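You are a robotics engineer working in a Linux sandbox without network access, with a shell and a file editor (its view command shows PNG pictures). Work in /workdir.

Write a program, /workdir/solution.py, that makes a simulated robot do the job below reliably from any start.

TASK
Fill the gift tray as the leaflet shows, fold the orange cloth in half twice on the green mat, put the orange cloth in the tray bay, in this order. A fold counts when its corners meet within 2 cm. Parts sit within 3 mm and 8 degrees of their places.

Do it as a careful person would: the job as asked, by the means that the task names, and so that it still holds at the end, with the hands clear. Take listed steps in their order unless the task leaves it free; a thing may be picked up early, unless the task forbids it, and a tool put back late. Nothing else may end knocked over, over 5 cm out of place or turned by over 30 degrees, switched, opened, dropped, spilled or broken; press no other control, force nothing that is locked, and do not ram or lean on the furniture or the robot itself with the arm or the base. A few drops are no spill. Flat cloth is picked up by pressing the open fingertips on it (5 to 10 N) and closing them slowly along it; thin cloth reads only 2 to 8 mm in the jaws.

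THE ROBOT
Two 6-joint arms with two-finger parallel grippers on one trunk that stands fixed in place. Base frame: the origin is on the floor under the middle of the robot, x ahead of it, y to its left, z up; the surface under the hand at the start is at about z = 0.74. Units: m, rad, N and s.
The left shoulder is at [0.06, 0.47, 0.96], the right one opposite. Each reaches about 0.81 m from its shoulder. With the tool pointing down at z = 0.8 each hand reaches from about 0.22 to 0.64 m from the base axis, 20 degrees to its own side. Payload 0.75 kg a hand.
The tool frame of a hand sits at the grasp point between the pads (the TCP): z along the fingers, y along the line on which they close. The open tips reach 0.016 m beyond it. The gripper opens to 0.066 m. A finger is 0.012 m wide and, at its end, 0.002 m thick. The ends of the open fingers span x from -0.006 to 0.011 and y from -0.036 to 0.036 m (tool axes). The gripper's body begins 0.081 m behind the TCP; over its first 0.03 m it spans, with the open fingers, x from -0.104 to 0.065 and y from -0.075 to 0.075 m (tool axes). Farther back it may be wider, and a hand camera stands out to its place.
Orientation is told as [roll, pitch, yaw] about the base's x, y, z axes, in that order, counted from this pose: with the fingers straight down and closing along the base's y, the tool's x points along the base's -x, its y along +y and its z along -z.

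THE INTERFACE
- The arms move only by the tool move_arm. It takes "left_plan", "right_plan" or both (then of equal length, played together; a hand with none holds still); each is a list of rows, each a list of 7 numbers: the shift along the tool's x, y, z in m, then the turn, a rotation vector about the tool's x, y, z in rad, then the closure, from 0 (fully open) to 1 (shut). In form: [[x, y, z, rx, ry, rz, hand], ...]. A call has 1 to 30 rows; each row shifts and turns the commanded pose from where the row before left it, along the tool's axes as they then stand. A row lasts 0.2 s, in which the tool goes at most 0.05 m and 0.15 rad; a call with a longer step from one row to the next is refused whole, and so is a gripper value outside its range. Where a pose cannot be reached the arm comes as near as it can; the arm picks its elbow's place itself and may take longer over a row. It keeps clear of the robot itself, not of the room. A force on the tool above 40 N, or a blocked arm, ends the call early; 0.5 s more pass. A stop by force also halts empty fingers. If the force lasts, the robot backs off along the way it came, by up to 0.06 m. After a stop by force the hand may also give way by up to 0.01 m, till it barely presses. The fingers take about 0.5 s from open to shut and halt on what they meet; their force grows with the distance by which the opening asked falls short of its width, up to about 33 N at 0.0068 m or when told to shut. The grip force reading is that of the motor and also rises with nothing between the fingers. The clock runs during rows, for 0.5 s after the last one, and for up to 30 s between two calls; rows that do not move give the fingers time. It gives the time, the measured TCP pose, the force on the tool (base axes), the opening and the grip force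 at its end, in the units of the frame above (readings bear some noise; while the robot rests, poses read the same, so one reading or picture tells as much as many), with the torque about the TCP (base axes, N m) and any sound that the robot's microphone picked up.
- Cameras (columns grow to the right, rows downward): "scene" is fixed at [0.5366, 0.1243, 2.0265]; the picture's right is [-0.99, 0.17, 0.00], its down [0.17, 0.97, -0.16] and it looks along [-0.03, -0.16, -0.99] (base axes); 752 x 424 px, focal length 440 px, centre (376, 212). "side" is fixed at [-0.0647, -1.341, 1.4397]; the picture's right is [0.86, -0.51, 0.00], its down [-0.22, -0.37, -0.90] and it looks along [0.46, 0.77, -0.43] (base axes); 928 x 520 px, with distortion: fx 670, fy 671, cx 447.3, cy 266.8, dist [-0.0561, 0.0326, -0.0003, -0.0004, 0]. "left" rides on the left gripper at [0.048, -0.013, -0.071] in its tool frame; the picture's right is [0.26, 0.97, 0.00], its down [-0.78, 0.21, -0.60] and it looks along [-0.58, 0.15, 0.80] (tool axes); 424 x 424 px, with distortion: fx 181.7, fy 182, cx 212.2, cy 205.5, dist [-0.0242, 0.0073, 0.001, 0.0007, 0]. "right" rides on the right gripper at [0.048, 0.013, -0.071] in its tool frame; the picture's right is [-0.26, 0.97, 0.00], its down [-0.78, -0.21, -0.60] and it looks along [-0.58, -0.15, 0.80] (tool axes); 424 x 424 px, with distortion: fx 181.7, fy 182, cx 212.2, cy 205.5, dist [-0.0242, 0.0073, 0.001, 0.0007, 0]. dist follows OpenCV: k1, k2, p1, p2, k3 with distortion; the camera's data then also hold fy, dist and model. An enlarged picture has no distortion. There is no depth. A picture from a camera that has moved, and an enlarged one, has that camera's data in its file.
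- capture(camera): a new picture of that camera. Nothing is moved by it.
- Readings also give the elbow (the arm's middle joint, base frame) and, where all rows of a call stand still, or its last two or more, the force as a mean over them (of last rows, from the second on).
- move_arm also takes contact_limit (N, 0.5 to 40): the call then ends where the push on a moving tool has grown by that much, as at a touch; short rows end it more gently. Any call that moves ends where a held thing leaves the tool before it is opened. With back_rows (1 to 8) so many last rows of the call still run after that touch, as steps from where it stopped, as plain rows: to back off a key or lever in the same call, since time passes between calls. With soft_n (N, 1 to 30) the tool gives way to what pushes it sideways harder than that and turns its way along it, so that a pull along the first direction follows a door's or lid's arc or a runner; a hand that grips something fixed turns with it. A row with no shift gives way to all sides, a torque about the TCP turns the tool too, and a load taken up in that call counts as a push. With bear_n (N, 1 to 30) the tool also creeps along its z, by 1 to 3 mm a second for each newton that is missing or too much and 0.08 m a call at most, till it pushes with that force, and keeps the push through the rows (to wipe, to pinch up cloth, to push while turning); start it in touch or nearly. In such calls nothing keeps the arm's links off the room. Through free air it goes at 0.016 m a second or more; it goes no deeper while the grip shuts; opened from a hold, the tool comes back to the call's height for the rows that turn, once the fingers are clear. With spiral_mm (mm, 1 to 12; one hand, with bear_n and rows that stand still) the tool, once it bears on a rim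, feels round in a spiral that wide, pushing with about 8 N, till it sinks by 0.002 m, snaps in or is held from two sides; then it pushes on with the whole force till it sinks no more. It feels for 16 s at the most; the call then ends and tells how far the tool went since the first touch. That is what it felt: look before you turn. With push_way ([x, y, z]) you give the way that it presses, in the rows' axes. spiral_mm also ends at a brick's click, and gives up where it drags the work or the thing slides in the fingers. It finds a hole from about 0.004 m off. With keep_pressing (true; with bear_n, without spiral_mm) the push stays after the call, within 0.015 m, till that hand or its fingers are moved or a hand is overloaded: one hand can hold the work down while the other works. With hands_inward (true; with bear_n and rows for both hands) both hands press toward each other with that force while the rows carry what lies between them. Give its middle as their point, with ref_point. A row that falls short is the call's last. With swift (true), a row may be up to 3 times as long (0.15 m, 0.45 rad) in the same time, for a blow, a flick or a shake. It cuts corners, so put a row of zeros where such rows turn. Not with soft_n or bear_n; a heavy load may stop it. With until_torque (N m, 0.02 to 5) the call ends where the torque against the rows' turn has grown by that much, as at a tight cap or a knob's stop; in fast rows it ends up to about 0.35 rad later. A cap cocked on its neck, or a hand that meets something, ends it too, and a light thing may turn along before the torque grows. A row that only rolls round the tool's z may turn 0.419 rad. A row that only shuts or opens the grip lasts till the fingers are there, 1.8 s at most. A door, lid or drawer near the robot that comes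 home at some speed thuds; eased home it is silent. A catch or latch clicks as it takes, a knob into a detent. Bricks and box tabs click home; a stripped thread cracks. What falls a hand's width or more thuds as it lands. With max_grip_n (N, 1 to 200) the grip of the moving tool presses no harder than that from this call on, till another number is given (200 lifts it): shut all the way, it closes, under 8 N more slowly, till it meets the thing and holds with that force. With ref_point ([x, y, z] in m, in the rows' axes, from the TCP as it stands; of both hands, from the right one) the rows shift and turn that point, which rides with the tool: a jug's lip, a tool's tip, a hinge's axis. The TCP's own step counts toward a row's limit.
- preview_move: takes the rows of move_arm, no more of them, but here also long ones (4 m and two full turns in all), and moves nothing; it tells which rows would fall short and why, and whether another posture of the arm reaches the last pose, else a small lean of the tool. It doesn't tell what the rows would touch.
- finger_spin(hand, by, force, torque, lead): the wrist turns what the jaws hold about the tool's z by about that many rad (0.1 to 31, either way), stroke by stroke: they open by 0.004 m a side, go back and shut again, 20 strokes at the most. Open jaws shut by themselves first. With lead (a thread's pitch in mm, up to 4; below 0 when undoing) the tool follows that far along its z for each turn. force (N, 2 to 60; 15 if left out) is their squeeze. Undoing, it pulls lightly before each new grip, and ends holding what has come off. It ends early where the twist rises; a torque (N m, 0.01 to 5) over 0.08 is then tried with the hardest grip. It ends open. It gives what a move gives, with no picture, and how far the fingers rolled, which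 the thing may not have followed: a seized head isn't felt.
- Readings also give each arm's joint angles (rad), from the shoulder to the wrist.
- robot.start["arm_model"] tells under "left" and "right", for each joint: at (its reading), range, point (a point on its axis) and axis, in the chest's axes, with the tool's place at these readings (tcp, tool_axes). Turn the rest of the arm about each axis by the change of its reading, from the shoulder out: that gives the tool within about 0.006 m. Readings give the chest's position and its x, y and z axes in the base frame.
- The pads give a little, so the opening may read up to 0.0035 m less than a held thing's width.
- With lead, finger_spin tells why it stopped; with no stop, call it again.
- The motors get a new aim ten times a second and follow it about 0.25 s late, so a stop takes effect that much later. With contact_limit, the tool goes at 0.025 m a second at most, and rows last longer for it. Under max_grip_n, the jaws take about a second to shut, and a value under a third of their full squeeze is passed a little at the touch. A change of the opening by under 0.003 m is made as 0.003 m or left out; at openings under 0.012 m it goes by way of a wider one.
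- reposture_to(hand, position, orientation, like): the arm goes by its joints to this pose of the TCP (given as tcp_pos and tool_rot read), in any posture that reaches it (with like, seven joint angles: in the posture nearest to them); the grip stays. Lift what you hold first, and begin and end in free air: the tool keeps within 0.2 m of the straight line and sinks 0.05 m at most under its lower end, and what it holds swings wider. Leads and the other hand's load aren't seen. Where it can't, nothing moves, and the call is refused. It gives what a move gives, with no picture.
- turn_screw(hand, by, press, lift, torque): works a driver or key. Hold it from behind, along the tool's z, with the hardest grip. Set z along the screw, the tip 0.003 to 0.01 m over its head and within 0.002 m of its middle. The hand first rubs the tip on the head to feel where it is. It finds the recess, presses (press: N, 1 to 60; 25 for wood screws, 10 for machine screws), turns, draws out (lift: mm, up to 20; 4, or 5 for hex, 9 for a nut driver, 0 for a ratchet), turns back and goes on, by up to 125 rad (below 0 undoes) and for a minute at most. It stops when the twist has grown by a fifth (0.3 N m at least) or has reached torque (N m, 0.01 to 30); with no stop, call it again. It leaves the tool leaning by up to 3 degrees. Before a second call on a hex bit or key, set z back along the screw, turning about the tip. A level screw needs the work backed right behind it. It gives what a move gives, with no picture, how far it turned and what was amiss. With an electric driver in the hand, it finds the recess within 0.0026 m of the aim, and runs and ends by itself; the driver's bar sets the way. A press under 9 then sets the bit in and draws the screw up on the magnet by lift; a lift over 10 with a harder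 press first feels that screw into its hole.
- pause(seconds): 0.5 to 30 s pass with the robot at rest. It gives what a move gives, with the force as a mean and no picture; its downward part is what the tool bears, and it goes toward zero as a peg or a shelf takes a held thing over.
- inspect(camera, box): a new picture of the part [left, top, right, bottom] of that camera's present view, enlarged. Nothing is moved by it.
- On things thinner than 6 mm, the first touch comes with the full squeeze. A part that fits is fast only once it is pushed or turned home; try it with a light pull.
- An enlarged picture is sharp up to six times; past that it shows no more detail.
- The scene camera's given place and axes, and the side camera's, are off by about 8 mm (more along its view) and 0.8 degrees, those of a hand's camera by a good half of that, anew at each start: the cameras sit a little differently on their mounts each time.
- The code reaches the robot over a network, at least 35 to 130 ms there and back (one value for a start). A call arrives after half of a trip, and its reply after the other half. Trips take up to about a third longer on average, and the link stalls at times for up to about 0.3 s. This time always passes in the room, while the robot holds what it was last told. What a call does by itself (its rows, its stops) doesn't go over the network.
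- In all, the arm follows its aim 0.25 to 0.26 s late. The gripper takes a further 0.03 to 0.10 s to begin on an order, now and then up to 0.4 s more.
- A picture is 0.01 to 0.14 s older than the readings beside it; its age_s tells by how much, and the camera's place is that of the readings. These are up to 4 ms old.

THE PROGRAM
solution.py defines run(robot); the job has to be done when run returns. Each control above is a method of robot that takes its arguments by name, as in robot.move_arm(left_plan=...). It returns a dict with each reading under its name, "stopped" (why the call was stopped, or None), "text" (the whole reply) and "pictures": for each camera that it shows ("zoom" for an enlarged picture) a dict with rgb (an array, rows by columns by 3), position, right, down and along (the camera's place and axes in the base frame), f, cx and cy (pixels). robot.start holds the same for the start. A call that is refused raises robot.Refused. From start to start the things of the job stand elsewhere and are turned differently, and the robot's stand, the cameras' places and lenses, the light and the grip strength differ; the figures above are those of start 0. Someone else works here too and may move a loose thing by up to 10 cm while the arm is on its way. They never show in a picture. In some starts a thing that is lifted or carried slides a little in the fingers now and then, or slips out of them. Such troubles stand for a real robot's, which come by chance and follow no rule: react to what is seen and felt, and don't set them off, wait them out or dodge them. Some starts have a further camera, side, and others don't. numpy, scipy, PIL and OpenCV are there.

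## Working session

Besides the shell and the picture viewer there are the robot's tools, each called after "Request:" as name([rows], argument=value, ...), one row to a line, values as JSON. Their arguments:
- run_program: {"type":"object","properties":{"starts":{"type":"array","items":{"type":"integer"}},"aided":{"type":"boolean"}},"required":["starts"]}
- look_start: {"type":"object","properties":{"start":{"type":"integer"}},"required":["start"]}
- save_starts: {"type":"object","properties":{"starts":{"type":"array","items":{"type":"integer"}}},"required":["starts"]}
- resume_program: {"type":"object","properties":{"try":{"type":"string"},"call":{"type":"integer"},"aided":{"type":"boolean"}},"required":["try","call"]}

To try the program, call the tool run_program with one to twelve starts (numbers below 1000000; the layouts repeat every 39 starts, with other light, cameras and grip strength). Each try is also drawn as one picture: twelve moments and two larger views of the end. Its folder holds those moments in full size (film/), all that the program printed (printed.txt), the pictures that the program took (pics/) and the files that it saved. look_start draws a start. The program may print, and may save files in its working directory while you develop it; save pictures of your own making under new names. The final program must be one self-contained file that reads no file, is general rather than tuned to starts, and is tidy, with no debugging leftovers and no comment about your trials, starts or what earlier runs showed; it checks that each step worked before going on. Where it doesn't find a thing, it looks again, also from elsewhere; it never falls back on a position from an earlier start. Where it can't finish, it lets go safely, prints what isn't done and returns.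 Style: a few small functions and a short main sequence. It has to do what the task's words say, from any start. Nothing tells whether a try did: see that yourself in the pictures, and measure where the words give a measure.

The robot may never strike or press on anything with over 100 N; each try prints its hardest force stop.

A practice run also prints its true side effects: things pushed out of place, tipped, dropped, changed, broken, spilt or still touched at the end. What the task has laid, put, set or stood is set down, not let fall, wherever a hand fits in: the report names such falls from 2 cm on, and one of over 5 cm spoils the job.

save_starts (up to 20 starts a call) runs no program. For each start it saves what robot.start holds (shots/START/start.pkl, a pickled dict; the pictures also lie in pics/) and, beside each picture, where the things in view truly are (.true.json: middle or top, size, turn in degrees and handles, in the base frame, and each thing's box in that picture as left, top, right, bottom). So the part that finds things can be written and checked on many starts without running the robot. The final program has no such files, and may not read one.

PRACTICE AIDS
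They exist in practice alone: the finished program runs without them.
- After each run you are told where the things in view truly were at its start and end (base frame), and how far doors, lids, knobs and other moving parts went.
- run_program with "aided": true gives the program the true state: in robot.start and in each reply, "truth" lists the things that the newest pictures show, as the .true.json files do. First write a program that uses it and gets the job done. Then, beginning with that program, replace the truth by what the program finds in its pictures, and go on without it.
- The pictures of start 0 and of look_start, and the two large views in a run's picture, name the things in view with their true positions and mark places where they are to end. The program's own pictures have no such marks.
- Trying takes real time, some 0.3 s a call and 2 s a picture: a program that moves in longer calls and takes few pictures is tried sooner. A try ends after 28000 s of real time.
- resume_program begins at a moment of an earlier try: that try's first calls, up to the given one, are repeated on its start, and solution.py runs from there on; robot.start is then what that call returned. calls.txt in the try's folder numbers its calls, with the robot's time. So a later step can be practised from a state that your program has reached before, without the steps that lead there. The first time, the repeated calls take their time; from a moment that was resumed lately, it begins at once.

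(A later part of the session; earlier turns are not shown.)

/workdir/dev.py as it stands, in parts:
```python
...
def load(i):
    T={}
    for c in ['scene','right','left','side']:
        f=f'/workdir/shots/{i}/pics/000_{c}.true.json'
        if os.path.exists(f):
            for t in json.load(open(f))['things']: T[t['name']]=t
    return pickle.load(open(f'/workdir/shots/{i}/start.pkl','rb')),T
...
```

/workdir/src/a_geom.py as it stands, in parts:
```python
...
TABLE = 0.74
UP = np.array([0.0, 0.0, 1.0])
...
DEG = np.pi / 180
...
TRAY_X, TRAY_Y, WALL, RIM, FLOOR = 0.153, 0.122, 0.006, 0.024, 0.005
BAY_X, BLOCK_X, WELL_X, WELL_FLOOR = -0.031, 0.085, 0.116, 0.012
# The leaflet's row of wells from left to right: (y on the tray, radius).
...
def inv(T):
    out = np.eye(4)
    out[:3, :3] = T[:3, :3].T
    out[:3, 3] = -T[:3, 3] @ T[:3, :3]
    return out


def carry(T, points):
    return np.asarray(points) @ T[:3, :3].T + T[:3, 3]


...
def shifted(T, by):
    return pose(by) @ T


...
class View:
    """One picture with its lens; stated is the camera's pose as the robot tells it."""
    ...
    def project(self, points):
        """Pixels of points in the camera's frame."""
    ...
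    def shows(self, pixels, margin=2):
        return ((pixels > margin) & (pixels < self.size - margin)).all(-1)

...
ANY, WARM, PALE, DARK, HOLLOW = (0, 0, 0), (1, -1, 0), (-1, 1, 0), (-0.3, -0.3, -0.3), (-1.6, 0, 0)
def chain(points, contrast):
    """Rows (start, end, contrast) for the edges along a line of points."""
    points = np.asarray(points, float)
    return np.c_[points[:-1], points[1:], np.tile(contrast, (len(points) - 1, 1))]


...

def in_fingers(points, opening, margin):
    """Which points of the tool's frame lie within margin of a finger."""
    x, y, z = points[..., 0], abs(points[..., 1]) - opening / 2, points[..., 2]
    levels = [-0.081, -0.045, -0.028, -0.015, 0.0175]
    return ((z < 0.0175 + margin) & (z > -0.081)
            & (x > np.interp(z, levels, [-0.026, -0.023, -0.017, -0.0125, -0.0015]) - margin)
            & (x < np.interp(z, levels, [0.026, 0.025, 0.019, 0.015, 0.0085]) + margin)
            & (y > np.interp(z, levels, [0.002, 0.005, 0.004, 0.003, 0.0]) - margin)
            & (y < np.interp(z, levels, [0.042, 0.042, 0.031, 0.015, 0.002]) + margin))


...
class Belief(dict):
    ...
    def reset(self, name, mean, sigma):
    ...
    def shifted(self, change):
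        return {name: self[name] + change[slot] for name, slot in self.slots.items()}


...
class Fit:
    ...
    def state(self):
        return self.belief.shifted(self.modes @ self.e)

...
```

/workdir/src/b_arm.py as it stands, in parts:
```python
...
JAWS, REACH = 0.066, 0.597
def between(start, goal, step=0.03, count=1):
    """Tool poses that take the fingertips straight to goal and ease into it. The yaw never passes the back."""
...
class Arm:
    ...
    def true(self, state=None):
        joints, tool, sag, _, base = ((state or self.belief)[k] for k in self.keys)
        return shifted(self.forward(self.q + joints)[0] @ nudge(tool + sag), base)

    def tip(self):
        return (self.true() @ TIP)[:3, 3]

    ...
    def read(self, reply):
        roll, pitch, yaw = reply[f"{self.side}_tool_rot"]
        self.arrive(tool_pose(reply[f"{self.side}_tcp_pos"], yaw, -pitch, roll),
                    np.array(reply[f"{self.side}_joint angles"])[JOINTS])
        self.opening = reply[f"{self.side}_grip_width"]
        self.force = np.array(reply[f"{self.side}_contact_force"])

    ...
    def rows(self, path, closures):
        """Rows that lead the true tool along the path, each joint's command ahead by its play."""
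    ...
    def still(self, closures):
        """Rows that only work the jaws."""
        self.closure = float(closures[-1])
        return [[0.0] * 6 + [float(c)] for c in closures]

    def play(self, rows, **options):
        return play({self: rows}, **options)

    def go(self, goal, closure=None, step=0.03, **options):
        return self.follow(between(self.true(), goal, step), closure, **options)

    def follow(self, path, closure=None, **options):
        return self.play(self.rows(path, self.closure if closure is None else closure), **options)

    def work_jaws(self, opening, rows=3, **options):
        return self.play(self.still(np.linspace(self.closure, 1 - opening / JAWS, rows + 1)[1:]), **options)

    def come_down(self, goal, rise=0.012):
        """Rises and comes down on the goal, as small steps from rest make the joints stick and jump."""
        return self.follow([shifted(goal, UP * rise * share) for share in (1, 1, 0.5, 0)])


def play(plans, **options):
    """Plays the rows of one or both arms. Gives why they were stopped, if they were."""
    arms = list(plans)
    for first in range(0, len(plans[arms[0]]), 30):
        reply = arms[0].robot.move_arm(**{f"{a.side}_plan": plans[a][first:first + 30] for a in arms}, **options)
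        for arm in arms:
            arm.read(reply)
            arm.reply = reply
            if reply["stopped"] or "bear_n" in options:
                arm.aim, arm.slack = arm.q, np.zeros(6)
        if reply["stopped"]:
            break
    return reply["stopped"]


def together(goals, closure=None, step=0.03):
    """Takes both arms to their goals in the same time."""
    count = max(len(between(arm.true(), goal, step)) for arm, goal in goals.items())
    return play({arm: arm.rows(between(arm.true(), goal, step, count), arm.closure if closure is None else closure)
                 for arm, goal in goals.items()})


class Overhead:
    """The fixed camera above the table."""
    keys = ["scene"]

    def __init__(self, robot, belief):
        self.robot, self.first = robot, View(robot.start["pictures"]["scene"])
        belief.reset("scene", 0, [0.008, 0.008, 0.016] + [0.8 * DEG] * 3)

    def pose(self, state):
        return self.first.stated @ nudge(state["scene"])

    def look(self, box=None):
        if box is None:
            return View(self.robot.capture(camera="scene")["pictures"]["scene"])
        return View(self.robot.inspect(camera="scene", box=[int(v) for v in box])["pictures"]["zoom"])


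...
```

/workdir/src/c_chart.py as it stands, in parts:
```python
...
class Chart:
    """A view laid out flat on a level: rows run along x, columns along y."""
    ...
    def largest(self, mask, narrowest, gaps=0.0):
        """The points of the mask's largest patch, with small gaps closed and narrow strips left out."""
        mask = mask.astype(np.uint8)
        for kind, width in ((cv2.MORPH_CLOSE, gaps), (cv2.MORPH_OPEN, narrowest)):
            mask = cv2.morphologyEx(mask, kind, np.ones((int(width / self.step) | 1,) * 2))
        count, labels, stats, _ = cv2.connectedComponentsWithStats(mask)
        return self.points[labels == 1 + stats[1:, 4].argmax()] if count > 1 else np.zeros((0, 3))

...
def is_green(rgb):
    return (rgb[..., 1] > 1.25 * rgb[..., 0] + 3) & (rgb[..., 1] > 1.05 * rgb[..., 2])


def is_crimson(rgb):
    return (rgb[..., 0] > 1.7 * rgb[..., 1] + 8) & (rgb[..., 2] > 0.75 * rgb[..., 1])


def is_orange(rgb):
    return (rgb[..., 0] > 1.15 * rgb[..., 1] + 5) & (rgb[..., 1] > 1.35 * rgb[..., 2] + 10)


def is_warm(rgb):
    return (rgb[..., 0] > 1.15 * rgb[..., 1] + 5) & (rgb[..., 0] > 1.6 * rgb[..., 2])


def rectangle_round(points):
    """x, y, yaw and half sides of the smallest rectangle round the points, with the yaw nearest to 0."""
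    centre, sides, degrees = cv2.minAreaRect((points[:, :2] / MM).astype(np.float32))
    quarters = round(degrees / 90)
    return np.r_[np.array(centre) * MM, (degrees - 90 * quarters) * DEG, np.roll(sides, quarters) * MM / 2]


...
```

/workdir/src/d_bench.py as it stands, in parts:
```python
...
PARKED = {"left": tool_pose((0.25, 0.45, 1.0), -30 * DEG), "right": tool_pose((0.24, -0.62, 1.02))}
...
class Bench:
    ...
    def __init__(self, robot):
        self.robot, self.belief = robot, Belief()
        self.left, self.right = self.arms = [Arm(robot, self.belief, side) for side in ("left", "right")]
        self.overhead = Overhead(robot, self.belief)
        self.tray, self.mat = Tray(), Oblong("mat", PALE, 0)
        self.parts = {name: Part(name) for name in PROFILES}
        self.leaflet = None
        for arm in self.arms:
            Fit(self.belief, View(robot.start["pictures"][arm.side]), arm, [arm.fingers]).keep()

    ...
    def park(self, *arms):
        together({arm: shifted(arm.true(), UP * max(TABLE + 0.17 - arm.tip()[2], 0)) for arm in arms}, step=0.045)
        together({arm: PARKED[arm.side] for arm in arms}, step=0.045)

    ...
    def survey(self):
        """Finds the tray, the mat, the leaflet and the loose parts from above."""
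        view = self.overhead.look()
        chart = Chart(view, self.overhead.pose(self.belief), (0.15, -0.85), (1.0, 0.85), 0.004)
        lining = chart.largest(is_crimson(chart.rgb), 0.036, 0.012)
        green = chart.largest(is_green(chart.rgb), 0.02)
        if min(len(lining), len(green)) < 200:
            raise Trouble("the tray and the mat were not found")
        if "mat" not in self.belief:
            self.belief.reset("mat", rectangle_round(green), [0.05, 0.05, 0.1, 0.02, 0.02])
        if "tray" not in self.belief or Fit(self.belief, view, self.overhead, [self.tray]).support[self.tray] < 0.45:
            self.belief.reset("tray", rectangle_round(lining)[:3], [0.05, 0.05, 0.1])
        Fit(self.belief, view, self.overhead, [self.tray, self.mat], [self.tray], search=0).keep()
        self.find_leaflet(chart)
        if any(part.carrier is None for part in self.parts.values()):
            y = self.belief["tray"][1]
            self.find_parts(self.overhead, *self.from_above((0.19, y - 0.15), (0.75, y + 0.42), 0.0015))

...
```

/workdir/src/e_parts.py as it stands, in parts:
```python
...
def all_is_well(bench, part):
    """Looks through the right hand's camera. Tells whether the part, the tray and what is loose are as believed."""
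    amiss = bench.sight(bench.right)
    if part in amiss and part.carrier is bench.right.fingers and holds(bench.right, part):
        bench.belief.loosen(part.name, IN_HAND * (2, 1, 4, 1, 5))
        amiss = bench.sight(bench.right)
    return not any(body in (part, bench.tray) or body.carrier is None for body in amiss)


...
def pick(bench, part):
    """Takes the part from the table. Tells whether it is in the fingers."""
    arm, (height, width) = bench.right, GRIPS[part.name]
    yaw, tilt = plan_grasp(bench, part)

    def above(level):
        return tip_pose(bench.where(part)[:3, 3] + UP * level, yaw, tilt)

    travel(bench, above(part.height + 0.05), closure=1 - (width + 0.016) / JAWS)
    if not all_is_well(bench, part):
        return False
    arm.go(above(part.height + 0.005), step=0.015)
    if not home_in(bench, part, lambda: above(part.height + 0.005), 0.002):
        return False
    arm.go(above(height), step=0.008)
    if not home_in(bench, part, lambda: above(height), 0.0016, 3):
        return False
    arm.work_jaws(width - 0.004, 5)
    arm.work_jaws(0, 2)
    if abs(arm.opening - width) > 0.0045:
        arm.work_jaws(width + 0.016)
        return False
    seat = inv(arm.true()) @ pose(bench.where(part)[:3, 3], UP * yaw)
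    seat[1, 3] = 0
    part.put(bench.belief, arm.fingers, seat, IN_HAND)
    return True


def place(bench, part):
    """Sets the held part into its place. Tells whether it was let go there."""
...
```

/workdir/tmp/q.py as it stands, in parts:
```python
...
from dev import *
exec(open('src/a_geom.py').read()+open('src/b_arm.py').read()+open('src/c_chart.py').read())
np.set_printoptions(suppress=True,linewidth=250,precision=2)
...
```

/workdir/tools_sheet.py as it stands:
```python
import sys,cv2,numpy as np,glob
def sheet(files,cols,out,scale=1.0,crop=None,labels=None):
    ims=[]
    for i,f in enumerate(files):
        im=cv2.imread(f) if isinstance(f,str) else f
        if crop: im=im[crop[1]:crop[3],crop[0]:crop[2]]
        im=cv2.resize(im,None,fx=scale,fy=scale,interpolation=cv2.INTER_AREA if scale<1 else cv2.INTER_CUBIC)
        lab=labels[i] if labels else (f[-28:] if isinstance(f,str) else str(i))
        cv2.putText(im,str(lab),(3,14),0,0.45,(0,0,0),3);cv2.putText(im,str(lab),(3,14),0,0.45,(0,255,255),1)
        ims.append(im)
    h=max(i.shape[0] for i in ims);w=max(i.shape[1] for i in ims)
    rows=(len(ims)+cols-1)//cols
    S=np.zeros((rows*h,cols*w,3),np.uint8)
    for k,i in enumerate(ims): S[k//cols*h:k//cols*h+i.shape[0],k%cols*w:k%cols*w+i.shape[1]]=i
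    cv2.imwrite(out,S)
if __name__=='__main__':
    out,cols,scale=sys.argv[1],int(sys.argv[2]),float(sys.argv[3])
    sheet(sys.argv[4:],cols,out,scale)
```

```bash
cd /workdir && cat x2.py x8.py x18.py x20.py | cut -c1-260
```

```text
def together(paths,closure=None,**kw):
    return play({a:a.rows(p,a.closure if closure is None else closure) for a,p in paths.items()},**kw)
def both_go(goals,closure=None,step=.03,**kw):
    n=max(len(between(a.true(),g,step)) for a,g in goals.items())
    return together({a:between(a.true(),g,step,count=n) for a,g in goals.items()},closure,**kw)
TIP=pose((.0035,0,TIPS))
def tip_pose(p,yaw,tilt=0,roll=0):
    return tool_pose(p,yaw,tilt,roll)@inv(TIP)
def tip(a): return (a.true()@TIP)[:3,3]
def leaned(a,p,yaw,least=0,roll=0):
    for t in np.arange(least,45*DEG,DEG):
        T=tip_pose(p,yaw,t,roll)
        if a.stretch(T)<.58: break
    else: print('UNREACHABLE',a.side,np.round(p,2))
    return T
def pinch(x,G,opening=.066,f=7,n=12,cal=True,dwell=3):
    g0=1-opening/JAWS
    both_go({a:shifted(g,UP*.06) for a,g in G.items()},g0)
    for a in G: cal and x.calib(a,quiet=True)
    both_go({a:shifted(g,UP*.012) for a,g in G.items()},step=.015)
    both_go({a:shifted(g,UP*.002) for a,g in G.items()},step=.004)
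    play({a:a.still([g0]*4+[*np.repeat(g0+np.arange(1,7)*.05,dwell)]) for a in G},bear_n=f)
    play({a:a.still([*np.linspace(g0+.3,1,n)[1:],1]) for a in G},bear_n=f)
    for a in G: x.show(a,'shut',G[a])
def park(x): both_go({x.l:tool_pose([.25,.45,1.0],-30*DEG),x.r:tool_pose([.25,-.45,1.0],30*DEG)},step=.04)
def prep(x):
    c=x.C.mean(0)
    both_go({x.l:tool_pose(c+[-.1,.17,.2],-30*DEG),x.r:tool_pose([.33,-.3,.95],10*DEG)});x.calib(x.l,quiet=True);x.calib(x.r,quiet=True)
def fold1(x,f=6,opening=.066,inset=.028,ymid=.03,xe=.46,way=-1,roll=15*DEG):
    l,r=x.l,x.r;C=x.truth('start');u=unit(C[2]-C[1]);v=np.cross(UP,u);yaw=np.arctan2(u[1],u[0]);sg={l:1,r:-1}
    G={l:leaned(l,(C[0]+C[3])/2-v*inset,yaw-90*DEG,5*DEG),r:leaned(r,(C[1]+C[2])/2+v*inset,yaw+90*DEG,5*DEG)}
    pinch(x,G,opening,f);x.truth('shut');r.look([106,106,318,318]);l.look([106,106,318,318])
    if min(l.opening,r.opening)<.0005: return False
    both_go({a:shifted(a.true(),UP*.08) for a in G},step=.02)
    half=.17-inset-.002
    def at(a,px,h,ro=0): return leaned(a,[px,ymid+sg[a]*half,TABLE+h],-sg[a]*90*DEG,10*DEG,-ro*sg[a])
    both_go({a:at(a,xe-way*.02,.17) for a in G},step=.02);x.truth('hung');x.zoom('side',[xe,ymid,.78],.17)
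    both_go({a:at(a,xe+way*.075,.075,way*roll/2) for a in G},step=.015);x.zoom('side',[xe,ymid,.74],.17)
    both_go({a:at(a,xe+way*.155,.008,way*roll) for a in G},step=.015);x.zoom('side',[xe-.08,ymid,.74],.17)
    for a in G: x.show(a,'laid',at(a,xe+way*.155,.008,way*roll))
    play({a:a.still([.85,.7]) for a in G})
    both_go({a:at(a,xe+way*.19,.012,way*roll) for a in G},step=.01)
    both_go({a:at(a,xe+way*.18,.1,0) for a in G});park(x)
    C=x.truth('folded');c=[xe+way*.07,ymid,.74];x.zoom('scene',c,.19);x.zoom('side',c,.17)
    print('gaps',((C[0]-C[3])*1e3).round(),((C[1]-C[2])*1e3).round())
    return True
def ws(G): return ' '.join('%.1f'%(a.opening*1e3) for a in G)
def down(x,G,g0):
    both_go({a:shifted(g,UP*.012) for a,g in G.items()},g0,step=.015)
    both_go({a:shifted(g,UP*.002) for a,g in G.items()},step=.004)
def close(G,g,n,**kw):
    play({a:a.still(np.linspace(a.closure,g,n+1)[1:]) for a in G},**kw)
def axes(C):
    u=unit(C[2]-C[1]+C[3]-C[0]);return u,np.cross(UP,u),np.arctan2(u[1],u[0])
def toward(a,p,yaw,lean=None,least=0,lim=.58):
    """tip at p, closing axis by yaw, leaning toward `lean` (heading) just enough to reach"""
    p=np.array(p,float)
    if lean is None: lean=np.arctan2(*(p-a.shoulder)[1::-1])
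    for t in np.arange(least,55*DEG,DEG):
        R=pose(rotvec=-t*np.array([-np.sin(lean),np.cos(lean),0]))
        T=pose(p)@R@tool_pose((0,0,0),yaw)@inv(TIP)
        if a.stretch(T)<lim: break
    return T
def ridge_pinch(x,off=0.,inset=.028,f=5):
    l,r=x.l,x.r;C=x.truth('start');u,v,yaw=axes(C)
    G={l:leaned(l,(C[2]+C[3])/2-u*inset+v*off,yaw),r:leaned(r,(C[0]+C[1])/2+u*inset+v*off,yaw)}
    both_go({a:shifted(g,UP*.09) for a,g in G.items()},0)
    for a in G: x.calib(a,quiet=True)
    down(x,G,0)
    close(G,0,4,bear_n=f);x.truth('pressed');x.zoom('side',C.mean(0),.17)
    close(G,.3,6,bear_n=f);r.look([106,106,318,318])
    close(G,1,12,bear_n=f)
    for a in G: x.show(a,'shut',G[a])
    C=x.truth('shut');r.look([106,106,318,318]);x.zoom('side',C.mean(0),.17)
    print('lengths near',[round(1e3*abs((C[i]-tip(r))@v)) for i in (0,1)],'far',[round(1e3*abs((C[i]-tip(l))@v)) for i in (3,2)])
    return G,yaw
def hang_lay(x,yaw,turn,centre,half,way=-1,H=.17,L=.155):
    """spine direction goes from yaw to turn; left hand at +spine end"""
    l,r=x.l,x.r;sg={l:1,r:-1};G=[l,r]
    both_go({a:shifted(a.true(),UP*.08) for a in G},step=.02)
    c0=(tip(l)+tip(r))/2
    def at(a,c,ang,h,half=half):
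        d=np.array([np.cos(ang),np.sin(ang),0]);return toward(a,np.r_[c[:2],TABLE+h]+sg[a]*half*d,ang)
    n=way*np.array([np.sin(turn),-np.cos(turn),0]);centre=np.r_[centre,0]
    start=centre-n*.02
    both_go({a:at(a,c0,yaw,H+.01) for a in G},step=.02)
    k=max(3,int(abs(turn-yaw)/.1))
    together({a:[at(a,c0+(start-c0)*t,yaw+(turn-yaw)*t,H+.01) for t in np.linspace(0,1,k+1)[1:]] for a in G})
    both_go({a:at(a,start,turn,H) for a in G})
    x.truth('hung');x.zoom('side',np.r_[centre[:2],.78],.17);print('held',ws(G))
    both_go({a:at(a,centre+n*.075,turn,.075) for a in G},step=.015);x.zoom('side',np.r_[centre[:2],.74],.17)
    both_go({a:at(a,centre+n*L,turn,.008) for a in G},step=.015)
    for a in G: x.show(a,'laid',at(a,centre+n*L,turn,.008))
    play({a:a.still([.85,.7]) for a in G})
    both_go({a:at(a,centre+n*(L+.035),turn,.012) for a in G},step=.01)
    both_go({a:at(a,centre+n*(L+.025),turn,.1) for a in G});park(x)
    C=x.truth('folded');c=np.r_[(centre+n*.07)[:2],.74];x.zoom('scene',c,.19);x.zoom('side',c,.17)
    return C
def tuck(x,G,w0,w1,f=4,n=6):
    g0,g1=1-w0/JAWS,1-w1/JAWS
    both_go({a:shifted(g,UP*.05) for a,g in G.items()},g0)
    down(x,G,g0);close(G,g0,3,bear_n=f);close(G,g1,n,bear_n=f)
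    for a in G: pass
    both_go({a:shifted(G[a],UP*.012) for a in G},step=.005)
    close(G,min(g1,.55),2);both_go({a:shifted(G[a],UP*.09) for a in G})
def see(x,tag,r=.18,parked=True):
    parked and park(x);C=x.truth(tag);c=C.mean(0)
    if 'fold' in tag: c=np.array([t for t in x.robot.capture(camera='scene')['truth'] if t['name']=='orange cloth'][0]['centre'])
    x.zoom('scene',c,r);x.zoom('side',c,r*.85)
def light(x,G,w0=.04,h=.003):
    g0=1-w0/JAWS
    both_go({a:shifted(g,UP*.09) for a,g in G.items()},g0)
    for a in G: x.calib(a,[x.mat,x.tray],quiet=True)
    both_go({a:shifted(g,UP*(h+.012)) for a,g in G.items()},step=.015)
    both_go({a:shifted(g,UP*h) for a,g in G.items()},step=.004)
    close(G,1,8)
    for a in G: x.show(a,'light',G[a])
def hang(x,turn,centre,half,way,H=.18,L=.165,least=0,tag=''):
    l,r=x.l,x.r;sg={l:1,r:-1};G=[l,r]
    both_go({a:shifted(a.true(),UP*.08) for a in G},step=.02)
    c0=(tip(l)+tip(r))/2;d=tip(l)-tip(r);yaw=np.arctan2(d[1],d[0]);half=half or np.linalg.norm(d)/2
    def at(a,c,ang,h):
        d=np.array([np.cos(ang),np.sin(ang),0]);p=np.r_[c[:2],TABLE+h]+sg[a]*half*d
        if least: return leaned(a,p,ang+(np.pi if a is l else 0),least)
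        return toward(a,p,ang-(np.pi if a is l else 0))
    n=way*np.array([np.sin(turn),-np.cos(turn),0]);centre=np.r_[centre,0]
    start=centre-n*.105
    both_go({a:at(a,c0,yaw,H+.01) for a in G},step=.02)
    k=max(3,int(abs(turn-yaw)/.09))
    together({a:[at(a,c0+(start-c0)*t,yaw+(turn-yaw)*t,H+.01) for t in np.linspace(0,1,k+1)[1:]] for a in G})
    both_go({a:at(a,start,turn,H) for a in G})
    x.truth('hung');x.zoom('side',np.r_[start[:2],.78],.17);print('held',ws(G));x.cp('hung')
    both_go({a:at(a,start+n*.095,turn,.08) for a in G},step=.015)
    both_go({a:at(a,start+n*(L+.02),turn,.008) for a in G},step=.015)
    for a in G: x.show(a,'laid',at(a,start+n*(L+.02),turn,.008))
    x.zoom('side',np.r_[centre[:2],.74],.17)
    play({a:a.still([.85,.7]) for a in G})
    both_go({a:at(a,start+n*(L+.02),turn,.1) for a in G})
def pressed(x,G,w0=.046,f=3,cal=True):
    g0=1-w0/JAWS
    both_go({a:shifted(g,UP*.09) for a,g in G.items()},g0)
    for a in G: cal and x.calib(a,[x.mat,x.tray],quiet=True)
    down(x,G,g0);close(G,g0,3,bear_n=f);close(G,1,8,bear_n=f)
    if max(a.opening for a in G)>.006: close(G,1,4,bear_n=f)
    for a in G: pass
    return min(a.opening for a in G)>.0007
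class Pair:
    def __init__(s,x,half=None,least=0):
        s.x=x;l,r=x.l,x.r;s.sg={l:1,r:-1};d=tip(l)-tip(r);s.c=(tip(l)+tip(r))/2;s.ang=np.arctan2(d[1],d[0]);s.half=half or np.linalg.norm(d[:2])/2;s.least=least;s.h=s.c[2]-TABLE;s.roll=0
    def at(s,a,c,ang,h,roll):
        d=np.array([np.cos(ang),np.sin(ang),0]);p=np.r_[c[:2],TABLE+h]+s.sg[a]*s.half*d;yaw=ang-np.pi*(s.sg[a]>0)
        R=pose(rotvec=d*roll)@tool_pose((0,0,0),yaw,s.least);lean=np.arctan2(*(p-a.shoulder)[1::-1])
        for t in np.arange(0,55*DEG,DEG):
            T=pose(p)@pose(rotvec=-t*np.array([-np.sin(lean),np.cos(lean),0]))@R@inv(TIP)
            if a.stretch(T)<.58: break
        return T
    def go(s,*ways,step=.015):
        P={a:[] for a in s.sg}
        for c,ang,h,roll in ways:
            k=int(max(np.hypot(np.linalg.norm(c[:2]-s.c[:2]),h-s.h)/step,abs(ang-s.ang)/.09,abs(roll-s.roll)/.09))+1
            for t in np.linspace(0,1,k+1)[1:]:
                for a in P: P[a].append(s.at(a,s.c[:2]+(c[:2]-s.c[:2])*t,s.ang+(ang-s.ang)*t,s.h+(h-s.h)*t,s.roll+(roll-s.roll)*t))
            s.c,s.ang,s.h,s.roll=c,ang,h,roll
        together(P)
def gaps(C,n,pairs):
    d=np.cross(UP,n);return ' '.join('(%d,%d,%d)'%tuple(np.round(np.array([(C[i]-C[j])@n,(C[i]-C[j])@d,(C[i]-C[j])[2]])*1e3)) for i,j in pairs)
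def crease1(x,w1=.015):
    l,r=x.l,x.r;C=x.truth('start');u,v,yaw=axes(C);c=C.mean(0);c[2]=TABLE
    g=leaned(l,c+v*.025,yaw-90*DEG);l.go(shifted(g,UP*.09));x.calib(l,quiet=True)
    tuck(x,{l:g},.05,w1);C=x.truth('tucked');C[:,2]=TABLE
    G={l:leaned(l,(C[0]+C[3])/2-v*.018,yaw-90*DEG),r:leaned(r,(C[1]+C[2])/2+v*.018,yaw+90*DEG)}
    return pressed(x,G)
def topcal(x):
    F=Fit(x.b,x.top.first,x.top,[x.cloth,x.mat,x.tray],[x.tray]);F.keep()
def topmap(x,c,r=.24):
    cam=x.top.pose(x.b);c=np.r_[c[:2],TABLE]
    v=x.top.look(box_round(x.top.first,cam,c+r*Oblong.CORNERS));n=int(r*1000)
    gx,gy=np.meshgrid(np.arange(-n,n),np.arange(-n,n),indexing='ij');P=c+np.stack([gx,gy,0*gx+4],-1)*MM
    rgb=v.colours(v.project(carry(inv(cam@inv(x.top.first.stated)@v.stated),P)))
    m=(rgb[...,0]>1.15*rgb[...,1]+5).astype(np.uint8);m=cv2.morphologyEx(cv2.morphologyEx(m,cv2.MORPH_CLOSE,np.ones((5,5))),cv2.MORPH_OPEN,np.ones((5,5)))
    k,lab,st,_=cv2.connectedComponentsWithStats(m);m=lab==1+st[1:,4].argmax()
    P=P[m];P[:,2]=TABLE
    return P
def extent(P,m,v):
    d=P-m;t=(d@v)[abs(d@np.cross(UP,v))<.008];return m+v*np.percentile(t,99.7),m+v*np.percentile(t,.3)
LAY=[(0,.158),(.06,.125),(.135,.07),(.195,.02),(.215,.006)]
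def lay(P,s0,n,turn,way=LAY,roll=0,step=.012):
    P.go(*[(s0+n*s,turn,h,roll*min(1,s/.15)) for s,h in way],step=step)
def fold_1(x,mode,roll=0):
    l,r=x.l,x.r;topcal(x);C=x.truth('start');u,v,yaw=axes(C);c=C.mean(0);c[2]=TABLE
    g=leaned(l,c+v*.02,yaw-90*DEG);l.go(shifted(g,UP*.09));x.calib(l,quiet=True)
    tuck(x,{l:g},.05,.008);park(x);C=x.truth('tucked');C[:,2]=TABLE
    A,B=extent(topmap(x,c),C.mean(0),v);print('crease',np.linalg.norm(A-B).round(3))
    G={l:leaned(l,A-v*.022,yaw-90*DEG),r:leaned(r,B+v*.022,yaw+90*DEG)}
    if mode=='light': light(x,G,.042,.001)
    else: pressed(x,G,.042,2)
    if min(a.opening for a in G)<.0007: return False
    P=Pair(x);ins=(A-tip(l))@v+(tip(r)-B)@v;print('half',P.half,(.34-ins)/2);P.half=(.34-ins)/2+.001
    turn=15*DEG;n=-np.array([np.sin(turn),-np.cos(turn),0]);s0=np.array([.445,.05,0])-n*.125
    P.go((P.c,P.ang,.19,0),(s0,turn,.19,0),step=.025);C=x.truth('hung');print(ws(P.sg));x.zoom('side',s0+UP*.8,.17)
    lay(P,s0,n,turn,roll=roll);close(P.sg,.7,2);both_go({a:shifted(a.true(),UP*.08+n*.02) for a in P.sg});see(x,'fold1');print('FOLD1',gaps(x.C,n,((0,3),(1,2))),ws(P.sg));x.cp('fold1')
    return True
def strip(x):
    C=x.C;A,B=(C[0]+C[3])/2,(C[1]+C[2])/2;u=A-B;u[2]=0;u=unit(u);v=np.cross(UP,u);m=(A+B)/2;m[2]=TABLE
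    S,E=extent(topmap(x,m+v*.07),m,v);print('strip',np.linalg.norm(S-E).round(3))
    return S,E,u,v,np.arctan2(u[1],u[0])
def fold_2(x,mode,roll=0):
    l,r=x.l,x.r;S,E,u,v,yaw=strip(x)
    if 'tuck' in mode:
        tuck(x,{l:leaned(l,S*.4+E*.6,yaw-90*DEG,10*DEG)},.05,.01);see(x,'tuck2 fold');S,E,u,v,yaw=strip(x)
    G={l:leaned(l,S-v*.022,yaw-90*DEG,28*DEG),r:leaned(r,E+v*.022,yaw+90*DEG,28*DEG)}
    if 'light' in mode: light(x,G,.044,.001)
    else: pressed(x,G,.044 if 'tuck' in mode else .05,3)
    x.zoom('side',(S+E)/2,.14)
    if min(a.opening for a in G)<.0007: return False
    P=Pair(x,least=28*DEG);P.half+=.003;turn=90*DEG;n=np.array([1.,0,0]);s0=np.array([.31,.04,0])
    P.go((P.c,P.ang,.19,0),(s0,turn,.19,0),step=.025);C=x.truth('hung');print(ws(P.sg));x.zoom('side',s0+UP*.8,.14);x.cp('hung2')
    lay(P,s0,n,turn,roll=roll);close(P.sg,.7,2);both_go({a:shifted(a.true(),UP*.08+n*.02) for a in P.sg});see(x,'fold2',.13)
    print('FOLD2',gaps(x.C,n,((0,3),(1,2),(0,1),(3,2))),'max',round(1e3*max(np.linalg.norm(a-b) for a in x.C for b in x.C)));x.cp('fold2')
```

```bash
cd /workdir && cat dev.py y1.py | cut -c1-240; ls -la --time-style=full-iso runs/072_start*/calls.txt runs/071*/calls.txt | cut -c30-; ls runs/072_start*/cp_1[5-9]*.pkl; grep -h -B3 "again" runs/072_start12/log.txt | cut -c1-220
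```

```text
import json,pickle,numpy as np,cv2,glob,os
from tools_sheet import sheet
def load(i):
    T={}
    for c in ['scene','right','left','side']:
        f=f'/workdir/shots/{i}/pics/000_{c}.true.json'
        if os.path.exists(f):
            for t in json.load(open(f))['things']: T[t['name']]=t
    return pickle.load(open(f'/workdir/shots/{i}/start.pkl','rb')),T
def pic(f):
    p=json.load(open(f.replace('.png','.json')))
    for k in ['position','right','down','along','dist']:
        if k in p: p[k]=np.array(p[k],float)
    p['rgb']=cv2.imread(f)[:,:,::-1].copy()
    return p
def proj(p,P):
    d=np.asarray(P,float)-p['position']
    z=d@p['along'];x=(d@p['right'])/z;y=(d@p['down'])/z
    if 'dist' in p:
        k1,k2,p1,p2,k3=p['dist'];r=x*x+y*y;g=1+r*(k1+r*(k2+r*k3))
        x,y=x*g+2*p1*x*y+p2*(r+2*x*x),y*g+p1*(r+2*y*y)+2*p2*x*y
    return np.stack([p['cx']+p['f']*x,p['cy']+p.get('fy',p['f'])*y],-1)
def rect(p,o,u,v,w,h):
    U,V=np.meshgrid(np.arange(w),np.arange(h))
    uv=proj(p,np.asarray(o)+U[...,None]*np.asarray(u)+V[...,None]*np.asarray(v)).astype(np.float32)
    return cv2.remap(p['rgb'][:,:,::-1].copy(),uv[...,0]-.5,uv[...,1]-.5,cv2.INTER_CUBIC)
NAMES={'incense stand':'stand','blue powder jar':'blue jar','brass bell':'bell','green powder jar':'green jar','brass candlestick':'candlestick','white candle':'candle','stubby incense stick':'stick'}
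import pickle
np.set_printoptions(suppress=True,linewidth=200)
def run(robot):
    b=Belief();l,r=Arm(robot,b,'left'),Arm(robot,b,'right');top=Overhead(robot,b)
    T={t['name']:t for t in robot.start['truth']}
    for a in(l,r): Fit(b,View(robot.start['pictures'][a.side]),a,[Fingers(a)]).keep()
    G={l:tool_pose([.25,.45,1.0],-30*DEG),r:tool_pose([.22,-.62,1.02],0)}
    n=max(len(between(a.true(),g,.045)) for a,g in G.items())
    play({a:a.rows(between(a.true(),g,.045,count=n),0) for a,g in G.items()})
    v=top.look();c=Chart(v,top.pose(b),(.15,-.8),(1.0,.8),.004)
    tray,mat,cloth=Tray(),Oblong('mat',PALE,0),Oblong('cloth',WARM,.001)
    b.reset('tray',rectangle_round(c.largest(is_crimson(c.rgb),.036,.012))[:3],[.05,.05,.1])
    b.reset('mat',rectangle_round(c.largest(is_green(c.rgb),.02)),[.05,.05,.1,.02,.02])
    b.reset('cloth',rectangle_round(c.largest(is_warm(c.rgb)&~is_crimson(c.rgb),.036,.05)),[.05,.05,.1,.01,.01])
    F=Fit(b,v,top,[tray,mat,cloth],[tray],0);F.keep();tt=np.array(T['red-lined gift tray']['centre'][:2])
    def say(tag,F): print(tag,' '.join('%.1f'%s for s in F.support.values()),'tray err',((b['tray'][:2]-tt)*1e3).round(1),(b['tray'][2]/DEG).round(2),(b.sigma('tray')*1e3).round(1),'mat',b['mat'][3:].round(3))
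    say('top',F)
    x,y=b['tray'][:2];P=np.array([(px,py,TABLE) for px in(.2,.72) for py in(y-.13,y+.42)])
    z=top.look(box_round(v,top.pose(b),P));F=Fit(b,z,top,[tray,mat,cloth],[tray],0);F.keep();say('zoom',F)
    pickle.dump(dict(cam=top.pose(b),tray=b['tray']),open('cam.pkl','wb'))
    for p,yaw,tilt in(((.30,y,.95),0,10),((.36,y+.2,.9),60,0),((x+.12,y,.86),90,0),((x+.05,y,.88),-20,20)):
        r.go(tool_pose(p,yaw*DEG,tilt*DEG),step=.045);f=Fingers(r);F=Fit(b,r.look(),r,[tray,mat,cloth],[f,tray]);F.keep();say('hand',F)
    print('J',(b['right joints']/DEG).round(1),(b.sigma('right joints')/DEG).round(2))
    r.go(tool_pose((x+.116,y,.86),90*DEG));log=[(r.aim,r.q)]
    rng=np.random.default_rng(1)
    for k in range(26):
        d=rng.normal(size=6)*np.array([.15,.5,.5,.3,.3,.3])*DEG
        if k%2: d=abs(d)*np.sign(last)*.5
        last=d;row=six(inv(r.forward(r.aim)[0])@r.forward(r.aim+d)[0]);r.aim=r.aim+d
        r.play([[*map(float,row),0.]]);log.append((r.aim,r.q))
    r.read(robot.pause(seconds=3));log.append((r.aim,r.q))
    np.save('log.npy',np.array(log))
 1970-01-01 00:00:00.000000000 +0000 runs/071_start0/calls.txt
 1970-01-01 00:00:00.000000000 +0000 runs/072_start12/calls.txt
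 1970-01-01 00:00:00.000000000 +0000 runs/072_start16/calls.txt
 1970-01-01 00:00:00.000000000 +0000 runs/072_start19/calls.txt
 1970-01-01 00:00:00.000000000 +0000 runs/072_start26/calls.txt
 1970-01-01 00:00:00.000000000 +0000 runs/072_start30/calls.txt
 1970-01-01 00:00:00.000000000 +0000 runs/072_start36/calls.txt
runs/072_start12/cp_157.pkl
runs/072_start12/cp_179.pkl
runs/072_start16/cp_169.pkl
runs/072_start19/cp_168.pkl
runs/072_start30/cp_160.pkl
runs/072_start30/cp_188.pkl
runs/072_start36/cp_152.pkl
runs/072_start36/cp_176.pkl
41 sight r tray1.0(59) fing1.0(164) stand1.0(16) blue ja0.9(120) green j0.0(7) bell0.9(130) mat0.0(52) d [0.2 0.4 0.6] [-0.   0.  -0.2] tip [ 571.6 -175.9  759.8] 
43 sight r tray1.0(48) fing1.0(160) stand0.9(25) blue ja1.0(121) green j0.5(52) bell0.8(136) mat0.0(54) d [-0.3  0.7  0.4] [ 0.  -0.1 -0.1] tip [ 566.4 -179.1  756.7] 
45 sight r tray1.0(52) fing1.0(165) stand0.9(18) blue ja0.8(121) bell0.9(129) mat0.0(51) d [ 0.6 -0.4  1.5] [ 0.2  0.2 -0.1] tip [ 570.5 -175.8  759.6] AMISS ['green jar']
45 again blue jar 0.0516
```

```bash
cd /workdir && python3 - <<'E'
import re
def sub(f,a,b):
    s=open(f).read();assert a in s,(f,a);open(f,'w').write(s.replace(a,b))
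sub('src/e_parts.py','''    return not any(body in (part, bench.tray) or body.carrier is None for body in amiss)
''','''    neighbours = {body for body in amiss if body is not bench.tray and body.carrier is None} - bench.doubted
    bench.doubted |= neighbours
    return not (neighbours or part in amiss or bench.tray in amiss)
''')
sub('src/d_bench.py',"        self.leaflet = None\n","        self.leaflet, self.doubted = None, set()\n")
sub('src/d_bench.py','''together({arm: shifted(arm.true(), UP * max(TABLE + 0.17 - arm.tip()[2], 0)) for arm in arms}, step=0.045)
        together({arm: PARKED[arm.side] for arm in arms}, step=0.045)''','''together({arm: shifted(arm.true(), UP * max(TABLE + 0.17 - arm.tip()[2], 0)) for arm in arms},
                 {arm: PARKED[arm.side] for arm in arms}, step=0.045)''')
s=open('src/b_arm.py').read();i=s.index('def together');j=s.index('class Overhead')
s=s[:i]+'''def together(*ways, closure=None, step=0.03):
    """Takes arms along their ways in step with each other. Each way maps the arms to their next poses."""
    paths = {arm: [arm.true()] for arm in ways[0]}
    for way in ways:
        count = max(len(between(paths[arm][-1], way[arm], step)) for arm in paths)
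        for arm, path in paths.items():
            path += between(path[-1], way[arm], step, count)
    return play({arm: arm.rows(path[1:], arm.closure if closure is None else closure) for arm, path in paths.items()})


def work_jaws(arms, opening, rows=3, **options):
    """Opens or shuts the jaws of arms at rest."""
    for arm in arms:
        arm.closure, before = 1 - opening / JAWS, arm.closure
        arm.plan = [[0.0] * 6 + [float(c)] for c in np.linspace(before, arm.closure, rows + 1)[1:]]
    return play({arm: arm.plan for arm in arms}, **options)


'''+s[j:]
s=s.replace('''    for arm in arms:
        arm.closure, before = 1 - opening / JAWS, arm.closure
        arm.plan = [[0.0] * 6 + [float(c)] for c in np.linspace(before, arm.closure, rows + 1)[1:]]
    return play({arm: arm.plan for arm in arms}, **options)
''','''    return play({arm: arm.still(np.linspace(arm.closure, 1 - opening / JAWS, rows + 1)[1:]) for arm in arms}, **options)
''')
i=s.index('    def work_jaws(self');j=s.index('    def come_down');s=s[:i]+s[j:]
i=s.index('    def play(self');j=s.index('    def go(self');s=s[:i]+s[j:]
s=s.replace('''        return self.play(self.rows(path, self.closure if closure is None else closure), **options)''','''        return play({self: self.rows(path, self.closure if closure is None else closure)}, **options)''')
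open('src/b_arm.py','w').write(s)
s=open('src/e_parts.py').read();s=s.replace('arm.work_jaws(','work_jaws([arm], ');open('src/e_parts.py','w').write(s)
sub('src/a_geom.py','''def in_fingers(points''','''class Sheet:
    """The cloth's outline: a ring of points, with the numbers x, y, yaw and how far each point is off its place."""

    def __init__(self, belief, place, ring, sigma, play):
        self.name, self.ring = f"cloth of {len(ring)}", np.array(ring, float)
        belief.reset(self.name, np.r_[place, np.zeros(self.ring.size)], np.r_[sigma, np.full(self.ring.size, play)])
        self.hems = [Hem(self, i) for i in range(len(ring))]

    def points(self, state):
        x, y, yaw, *off = state[self.name]
        flat = self.ring + np.reshape(off, (-1, 2))
        return carry(pose((x, y, TABLE), UP * yaw), np.c_[flat, np.zeros(len(flat))])


class Hem:
    """The cloth's edge from one point of its outline to the next."""
    ROWS = chain(np.linspace((0.04, 0, 0.002), (0.96, 0, 0.002), 16), WARM)

    def __init__(self, sheet, index):
        self.sheet, self.index, self.keys = sheet, index, [sheet.name]

    def pose(self, state):
        start, end = np.roll(self.sheet.points(state), -self.index, 0)[:2]
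        T = pose(start)
        T[:3, 0] = end - start
        return T

    def edges(self, eye):
        return self.ROWS


def in_fingers(points''')
sub('src/d_bench.py','''[0.05, 0.05, 0.1, 0.02, 0.02])''','''[0.05, 0.05, 0.1, 0.002, 0.002])''')
sub('src/d_bench.py','''self.belief.reset("mat", rectangle_round(green),''','''self.belief.reset("mat", np.r_[rectangle_round(green)[:3], MAT],''')
sub('src/a_geom.py','''BAY_X, BLOCK_X''','''MAT, CLOTH = (0.34, 0.54), 0.34
BAY_X, BLOCK_X''')
E
cat > t1.py <<'E'
from dev import *
exec(open('src/a_geom.py').read()+open('src/b_arm.py').read()+open('src/c_chart.py').read())
ims=[]
for i in range(40):
    st,T=load(i);v=View(st['pictures']['scene']);c=Chart(v,v.stated,(.15,-.85),(1.0,.85),.004)
    C=np.array(T['orange cloth']['own_corners']);cen=C.mean(0);u=C[2]+C[3]-C[0]-C[1]
    o=[]
    for m in(is_warm(c.rgb)&~is_crimson(c.rgb),is_orange(c.rgb)):
        r=rectangle_round(c.largest(m,.036,.05));o.append('%4d %4d %3d %3d %3d'%(*((r[:2]-cen[:2])*1e3),(r[2]-np.arctan2(u[1],u[0]))/DEG,*(r[3:]*2e3)))
    g=rectangle_round(c.largest(is_green(c.rgb),.02));mt=T['green mat']['top']
    print(i,*o,'cut',~v.shows(v.project(carry(inv(v.stated),C)))*1,'mat %d %d'%tuple((g[:2]-mt[:2])*1e3),sep=' | ')
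E
python3 t1.py
```

```text
0 |  -41    1   0 417 332 |  -20    0   0 375 332 | cut | [0 0 0 0] | mat -5 0
1 |   21   -4   0 343 334 |   21   -4   0 343 334 | cut | [0 0 0 0] | mat 20 -5
2 |  -32    1   0 379 334 |  -16    1   0 346 332 | cut | [0 0 0 0] | mat -43 3
3 |   -9   -6   0 345 334 |   55   30   0 205 282 | cut | [0 0 0 0] | mat -21 -88
4 |   -1   -4   0 346 333 |   -1   -4   0 346 333 | cut | [0 0 0 0] | mat 2 -3
5 |   -8   12   0 346 340 |   -8   12   0 346 340 | cut | [0 0 0 0] | mat -17 56
6 |    8  -15   0 380 337 |   -8  -13   0 346 337 | cut | [0 0 0 1] | mat -7 -242
7 |   15  -18   0 344 384 |   15  -18   0 344 384 | cut | [0 0 0 0] | mat 6 -258
8 |   -2   19   0 340 332 |   -2   19   0 340 332 | cut | [0 0 0 1] | mat -67 -232
9 |  -27    6   0 391 344 |   -9    7   0 357 336 | cut | [0 0 0 0] | mat -4 -106
10 |   -7    1   0 378 338 |    5    2   0 351 338 | cut | [0 0 0 0] | mat 9 0
11 |   14    6   0 344 333 |   14    6   0 344 333 | cut | [0 0 0 0] | mat 12 4
12 |   20   -7   0 339 329 |   20   -7   0 339 328 | cut | [0 0 0 0] | mat 16 48
13 |    9   -9   0 343 334 |  -63  -16   0 197 334 | cut | [0 0 0 0] | mat 7 4
14 |   -9   11   0 347 333 |   -9   11   0 347 333 | cut | [0 0 0 0] | mat -9 13
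15 |   13   -7   0 346 330 |   14   -7   0 344 330 | cut | [0 0 0 0] | mat 13 -6
16 |   22  -15   0 341 330 |   22  -15   0 338 331 | cut | [0 0 0 0] | mat 22 -14
17 |  -10  -13   0 347 332 |   -9  -13   0 347 332 | cut | [0 0 0 0] | mat -13 -16
18 |    7    4   0 344 331 |    7    4   0 344 331 | cut | [0 0 0 0] | mat 9 7
19 |   10   15   0 351 335 |   10   15   0 351 335 | cut | [0 0 0 0] | mat 9 -61
20 |    0  -26   0 351 379 |   -1  -24   0 351 374 | cut | [0 0 0 1] | mat -5 -148
21 |   -5  -17   0 340 330 |   -5  -17   0 340 330 | cut | [0 0 0 0] | mat -11 59
22 |   -7   21   0 348 336 |   -7   21   0 348 336 | cut | [0 0 0 0] | mat -6 24
23 |    0   12   0 344 338 |  -48   19   0 244 338 | cut | [0 0 0 0] | mat 0 11
24 |   -7   -5   0 342 332 |  -98  -24   0 155 332 | cut | [0 0 0 0] | mat -6 -5
25 |   -3  -44  -9 385 357 |    0   -5   0 344 335 | cut | [0 0 0 0] | mat -1 42
26 |    4   -2   0 343 331 |    4   -2   0 343 331 | cut | [0 0 0 0] | mat 2 -5
27 |   11  -12   0 338 326 |   11  -12   0 338 326 | cut | [0 0 0 1] | mat 7 -168
28 |   24    6   0 350 335 |   76   49  -1 231 272 | cut | [0 0 0 0] | mat 19 3
29 |   -3  -19   0 350 338 |   -3  -19   0 350 337 | cut | [0 0 0 0] | mat -1 -26
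30 |   26   -4   0 353 343 |   26   -2   0 353 339 | cut | [0 0 0 0] | mat 27 57
31 |    3   -7   0 356 334 |    9   -5   0 344 333 | cut | [0 0 0 0] | mat 8 -6
32 |   17   11   0 344 335 |   17   11   0 344 335 | cut | [0 0 0 1] | mat 18 -108
33 |  -12    8   0 401 338 |  -16    9   0 391 338 | cut | [0 0 0 0] | mat 8 51
34 |   -1   -8   0 332 324 |   -1   -8   0 332 324 | cut | [0 0 0 1] | mat -5 -94
35 |    2    0   0 343 329 |    2    0   0 343 329 | cut | [0 0 0 0] | mat 0 0
36 |    5    4   0 345 333 |    5    4   0 344 333 | cut | [0 0 0 0] | mat -93 -15
37 |   10   21   1 353 334 |   18   41   0 346 288 | cut | [0 0 0 0] | mat 8 22
38 |   -2   -5   0 344 329 |   -2   -5   0 344 329 | cut | [0 0 0 0] | mat -3 -6
39 |    2    9   0 344 331 |    4    9   0 341 331 | cut | [0 0 0 0] | mat 3 -65
```

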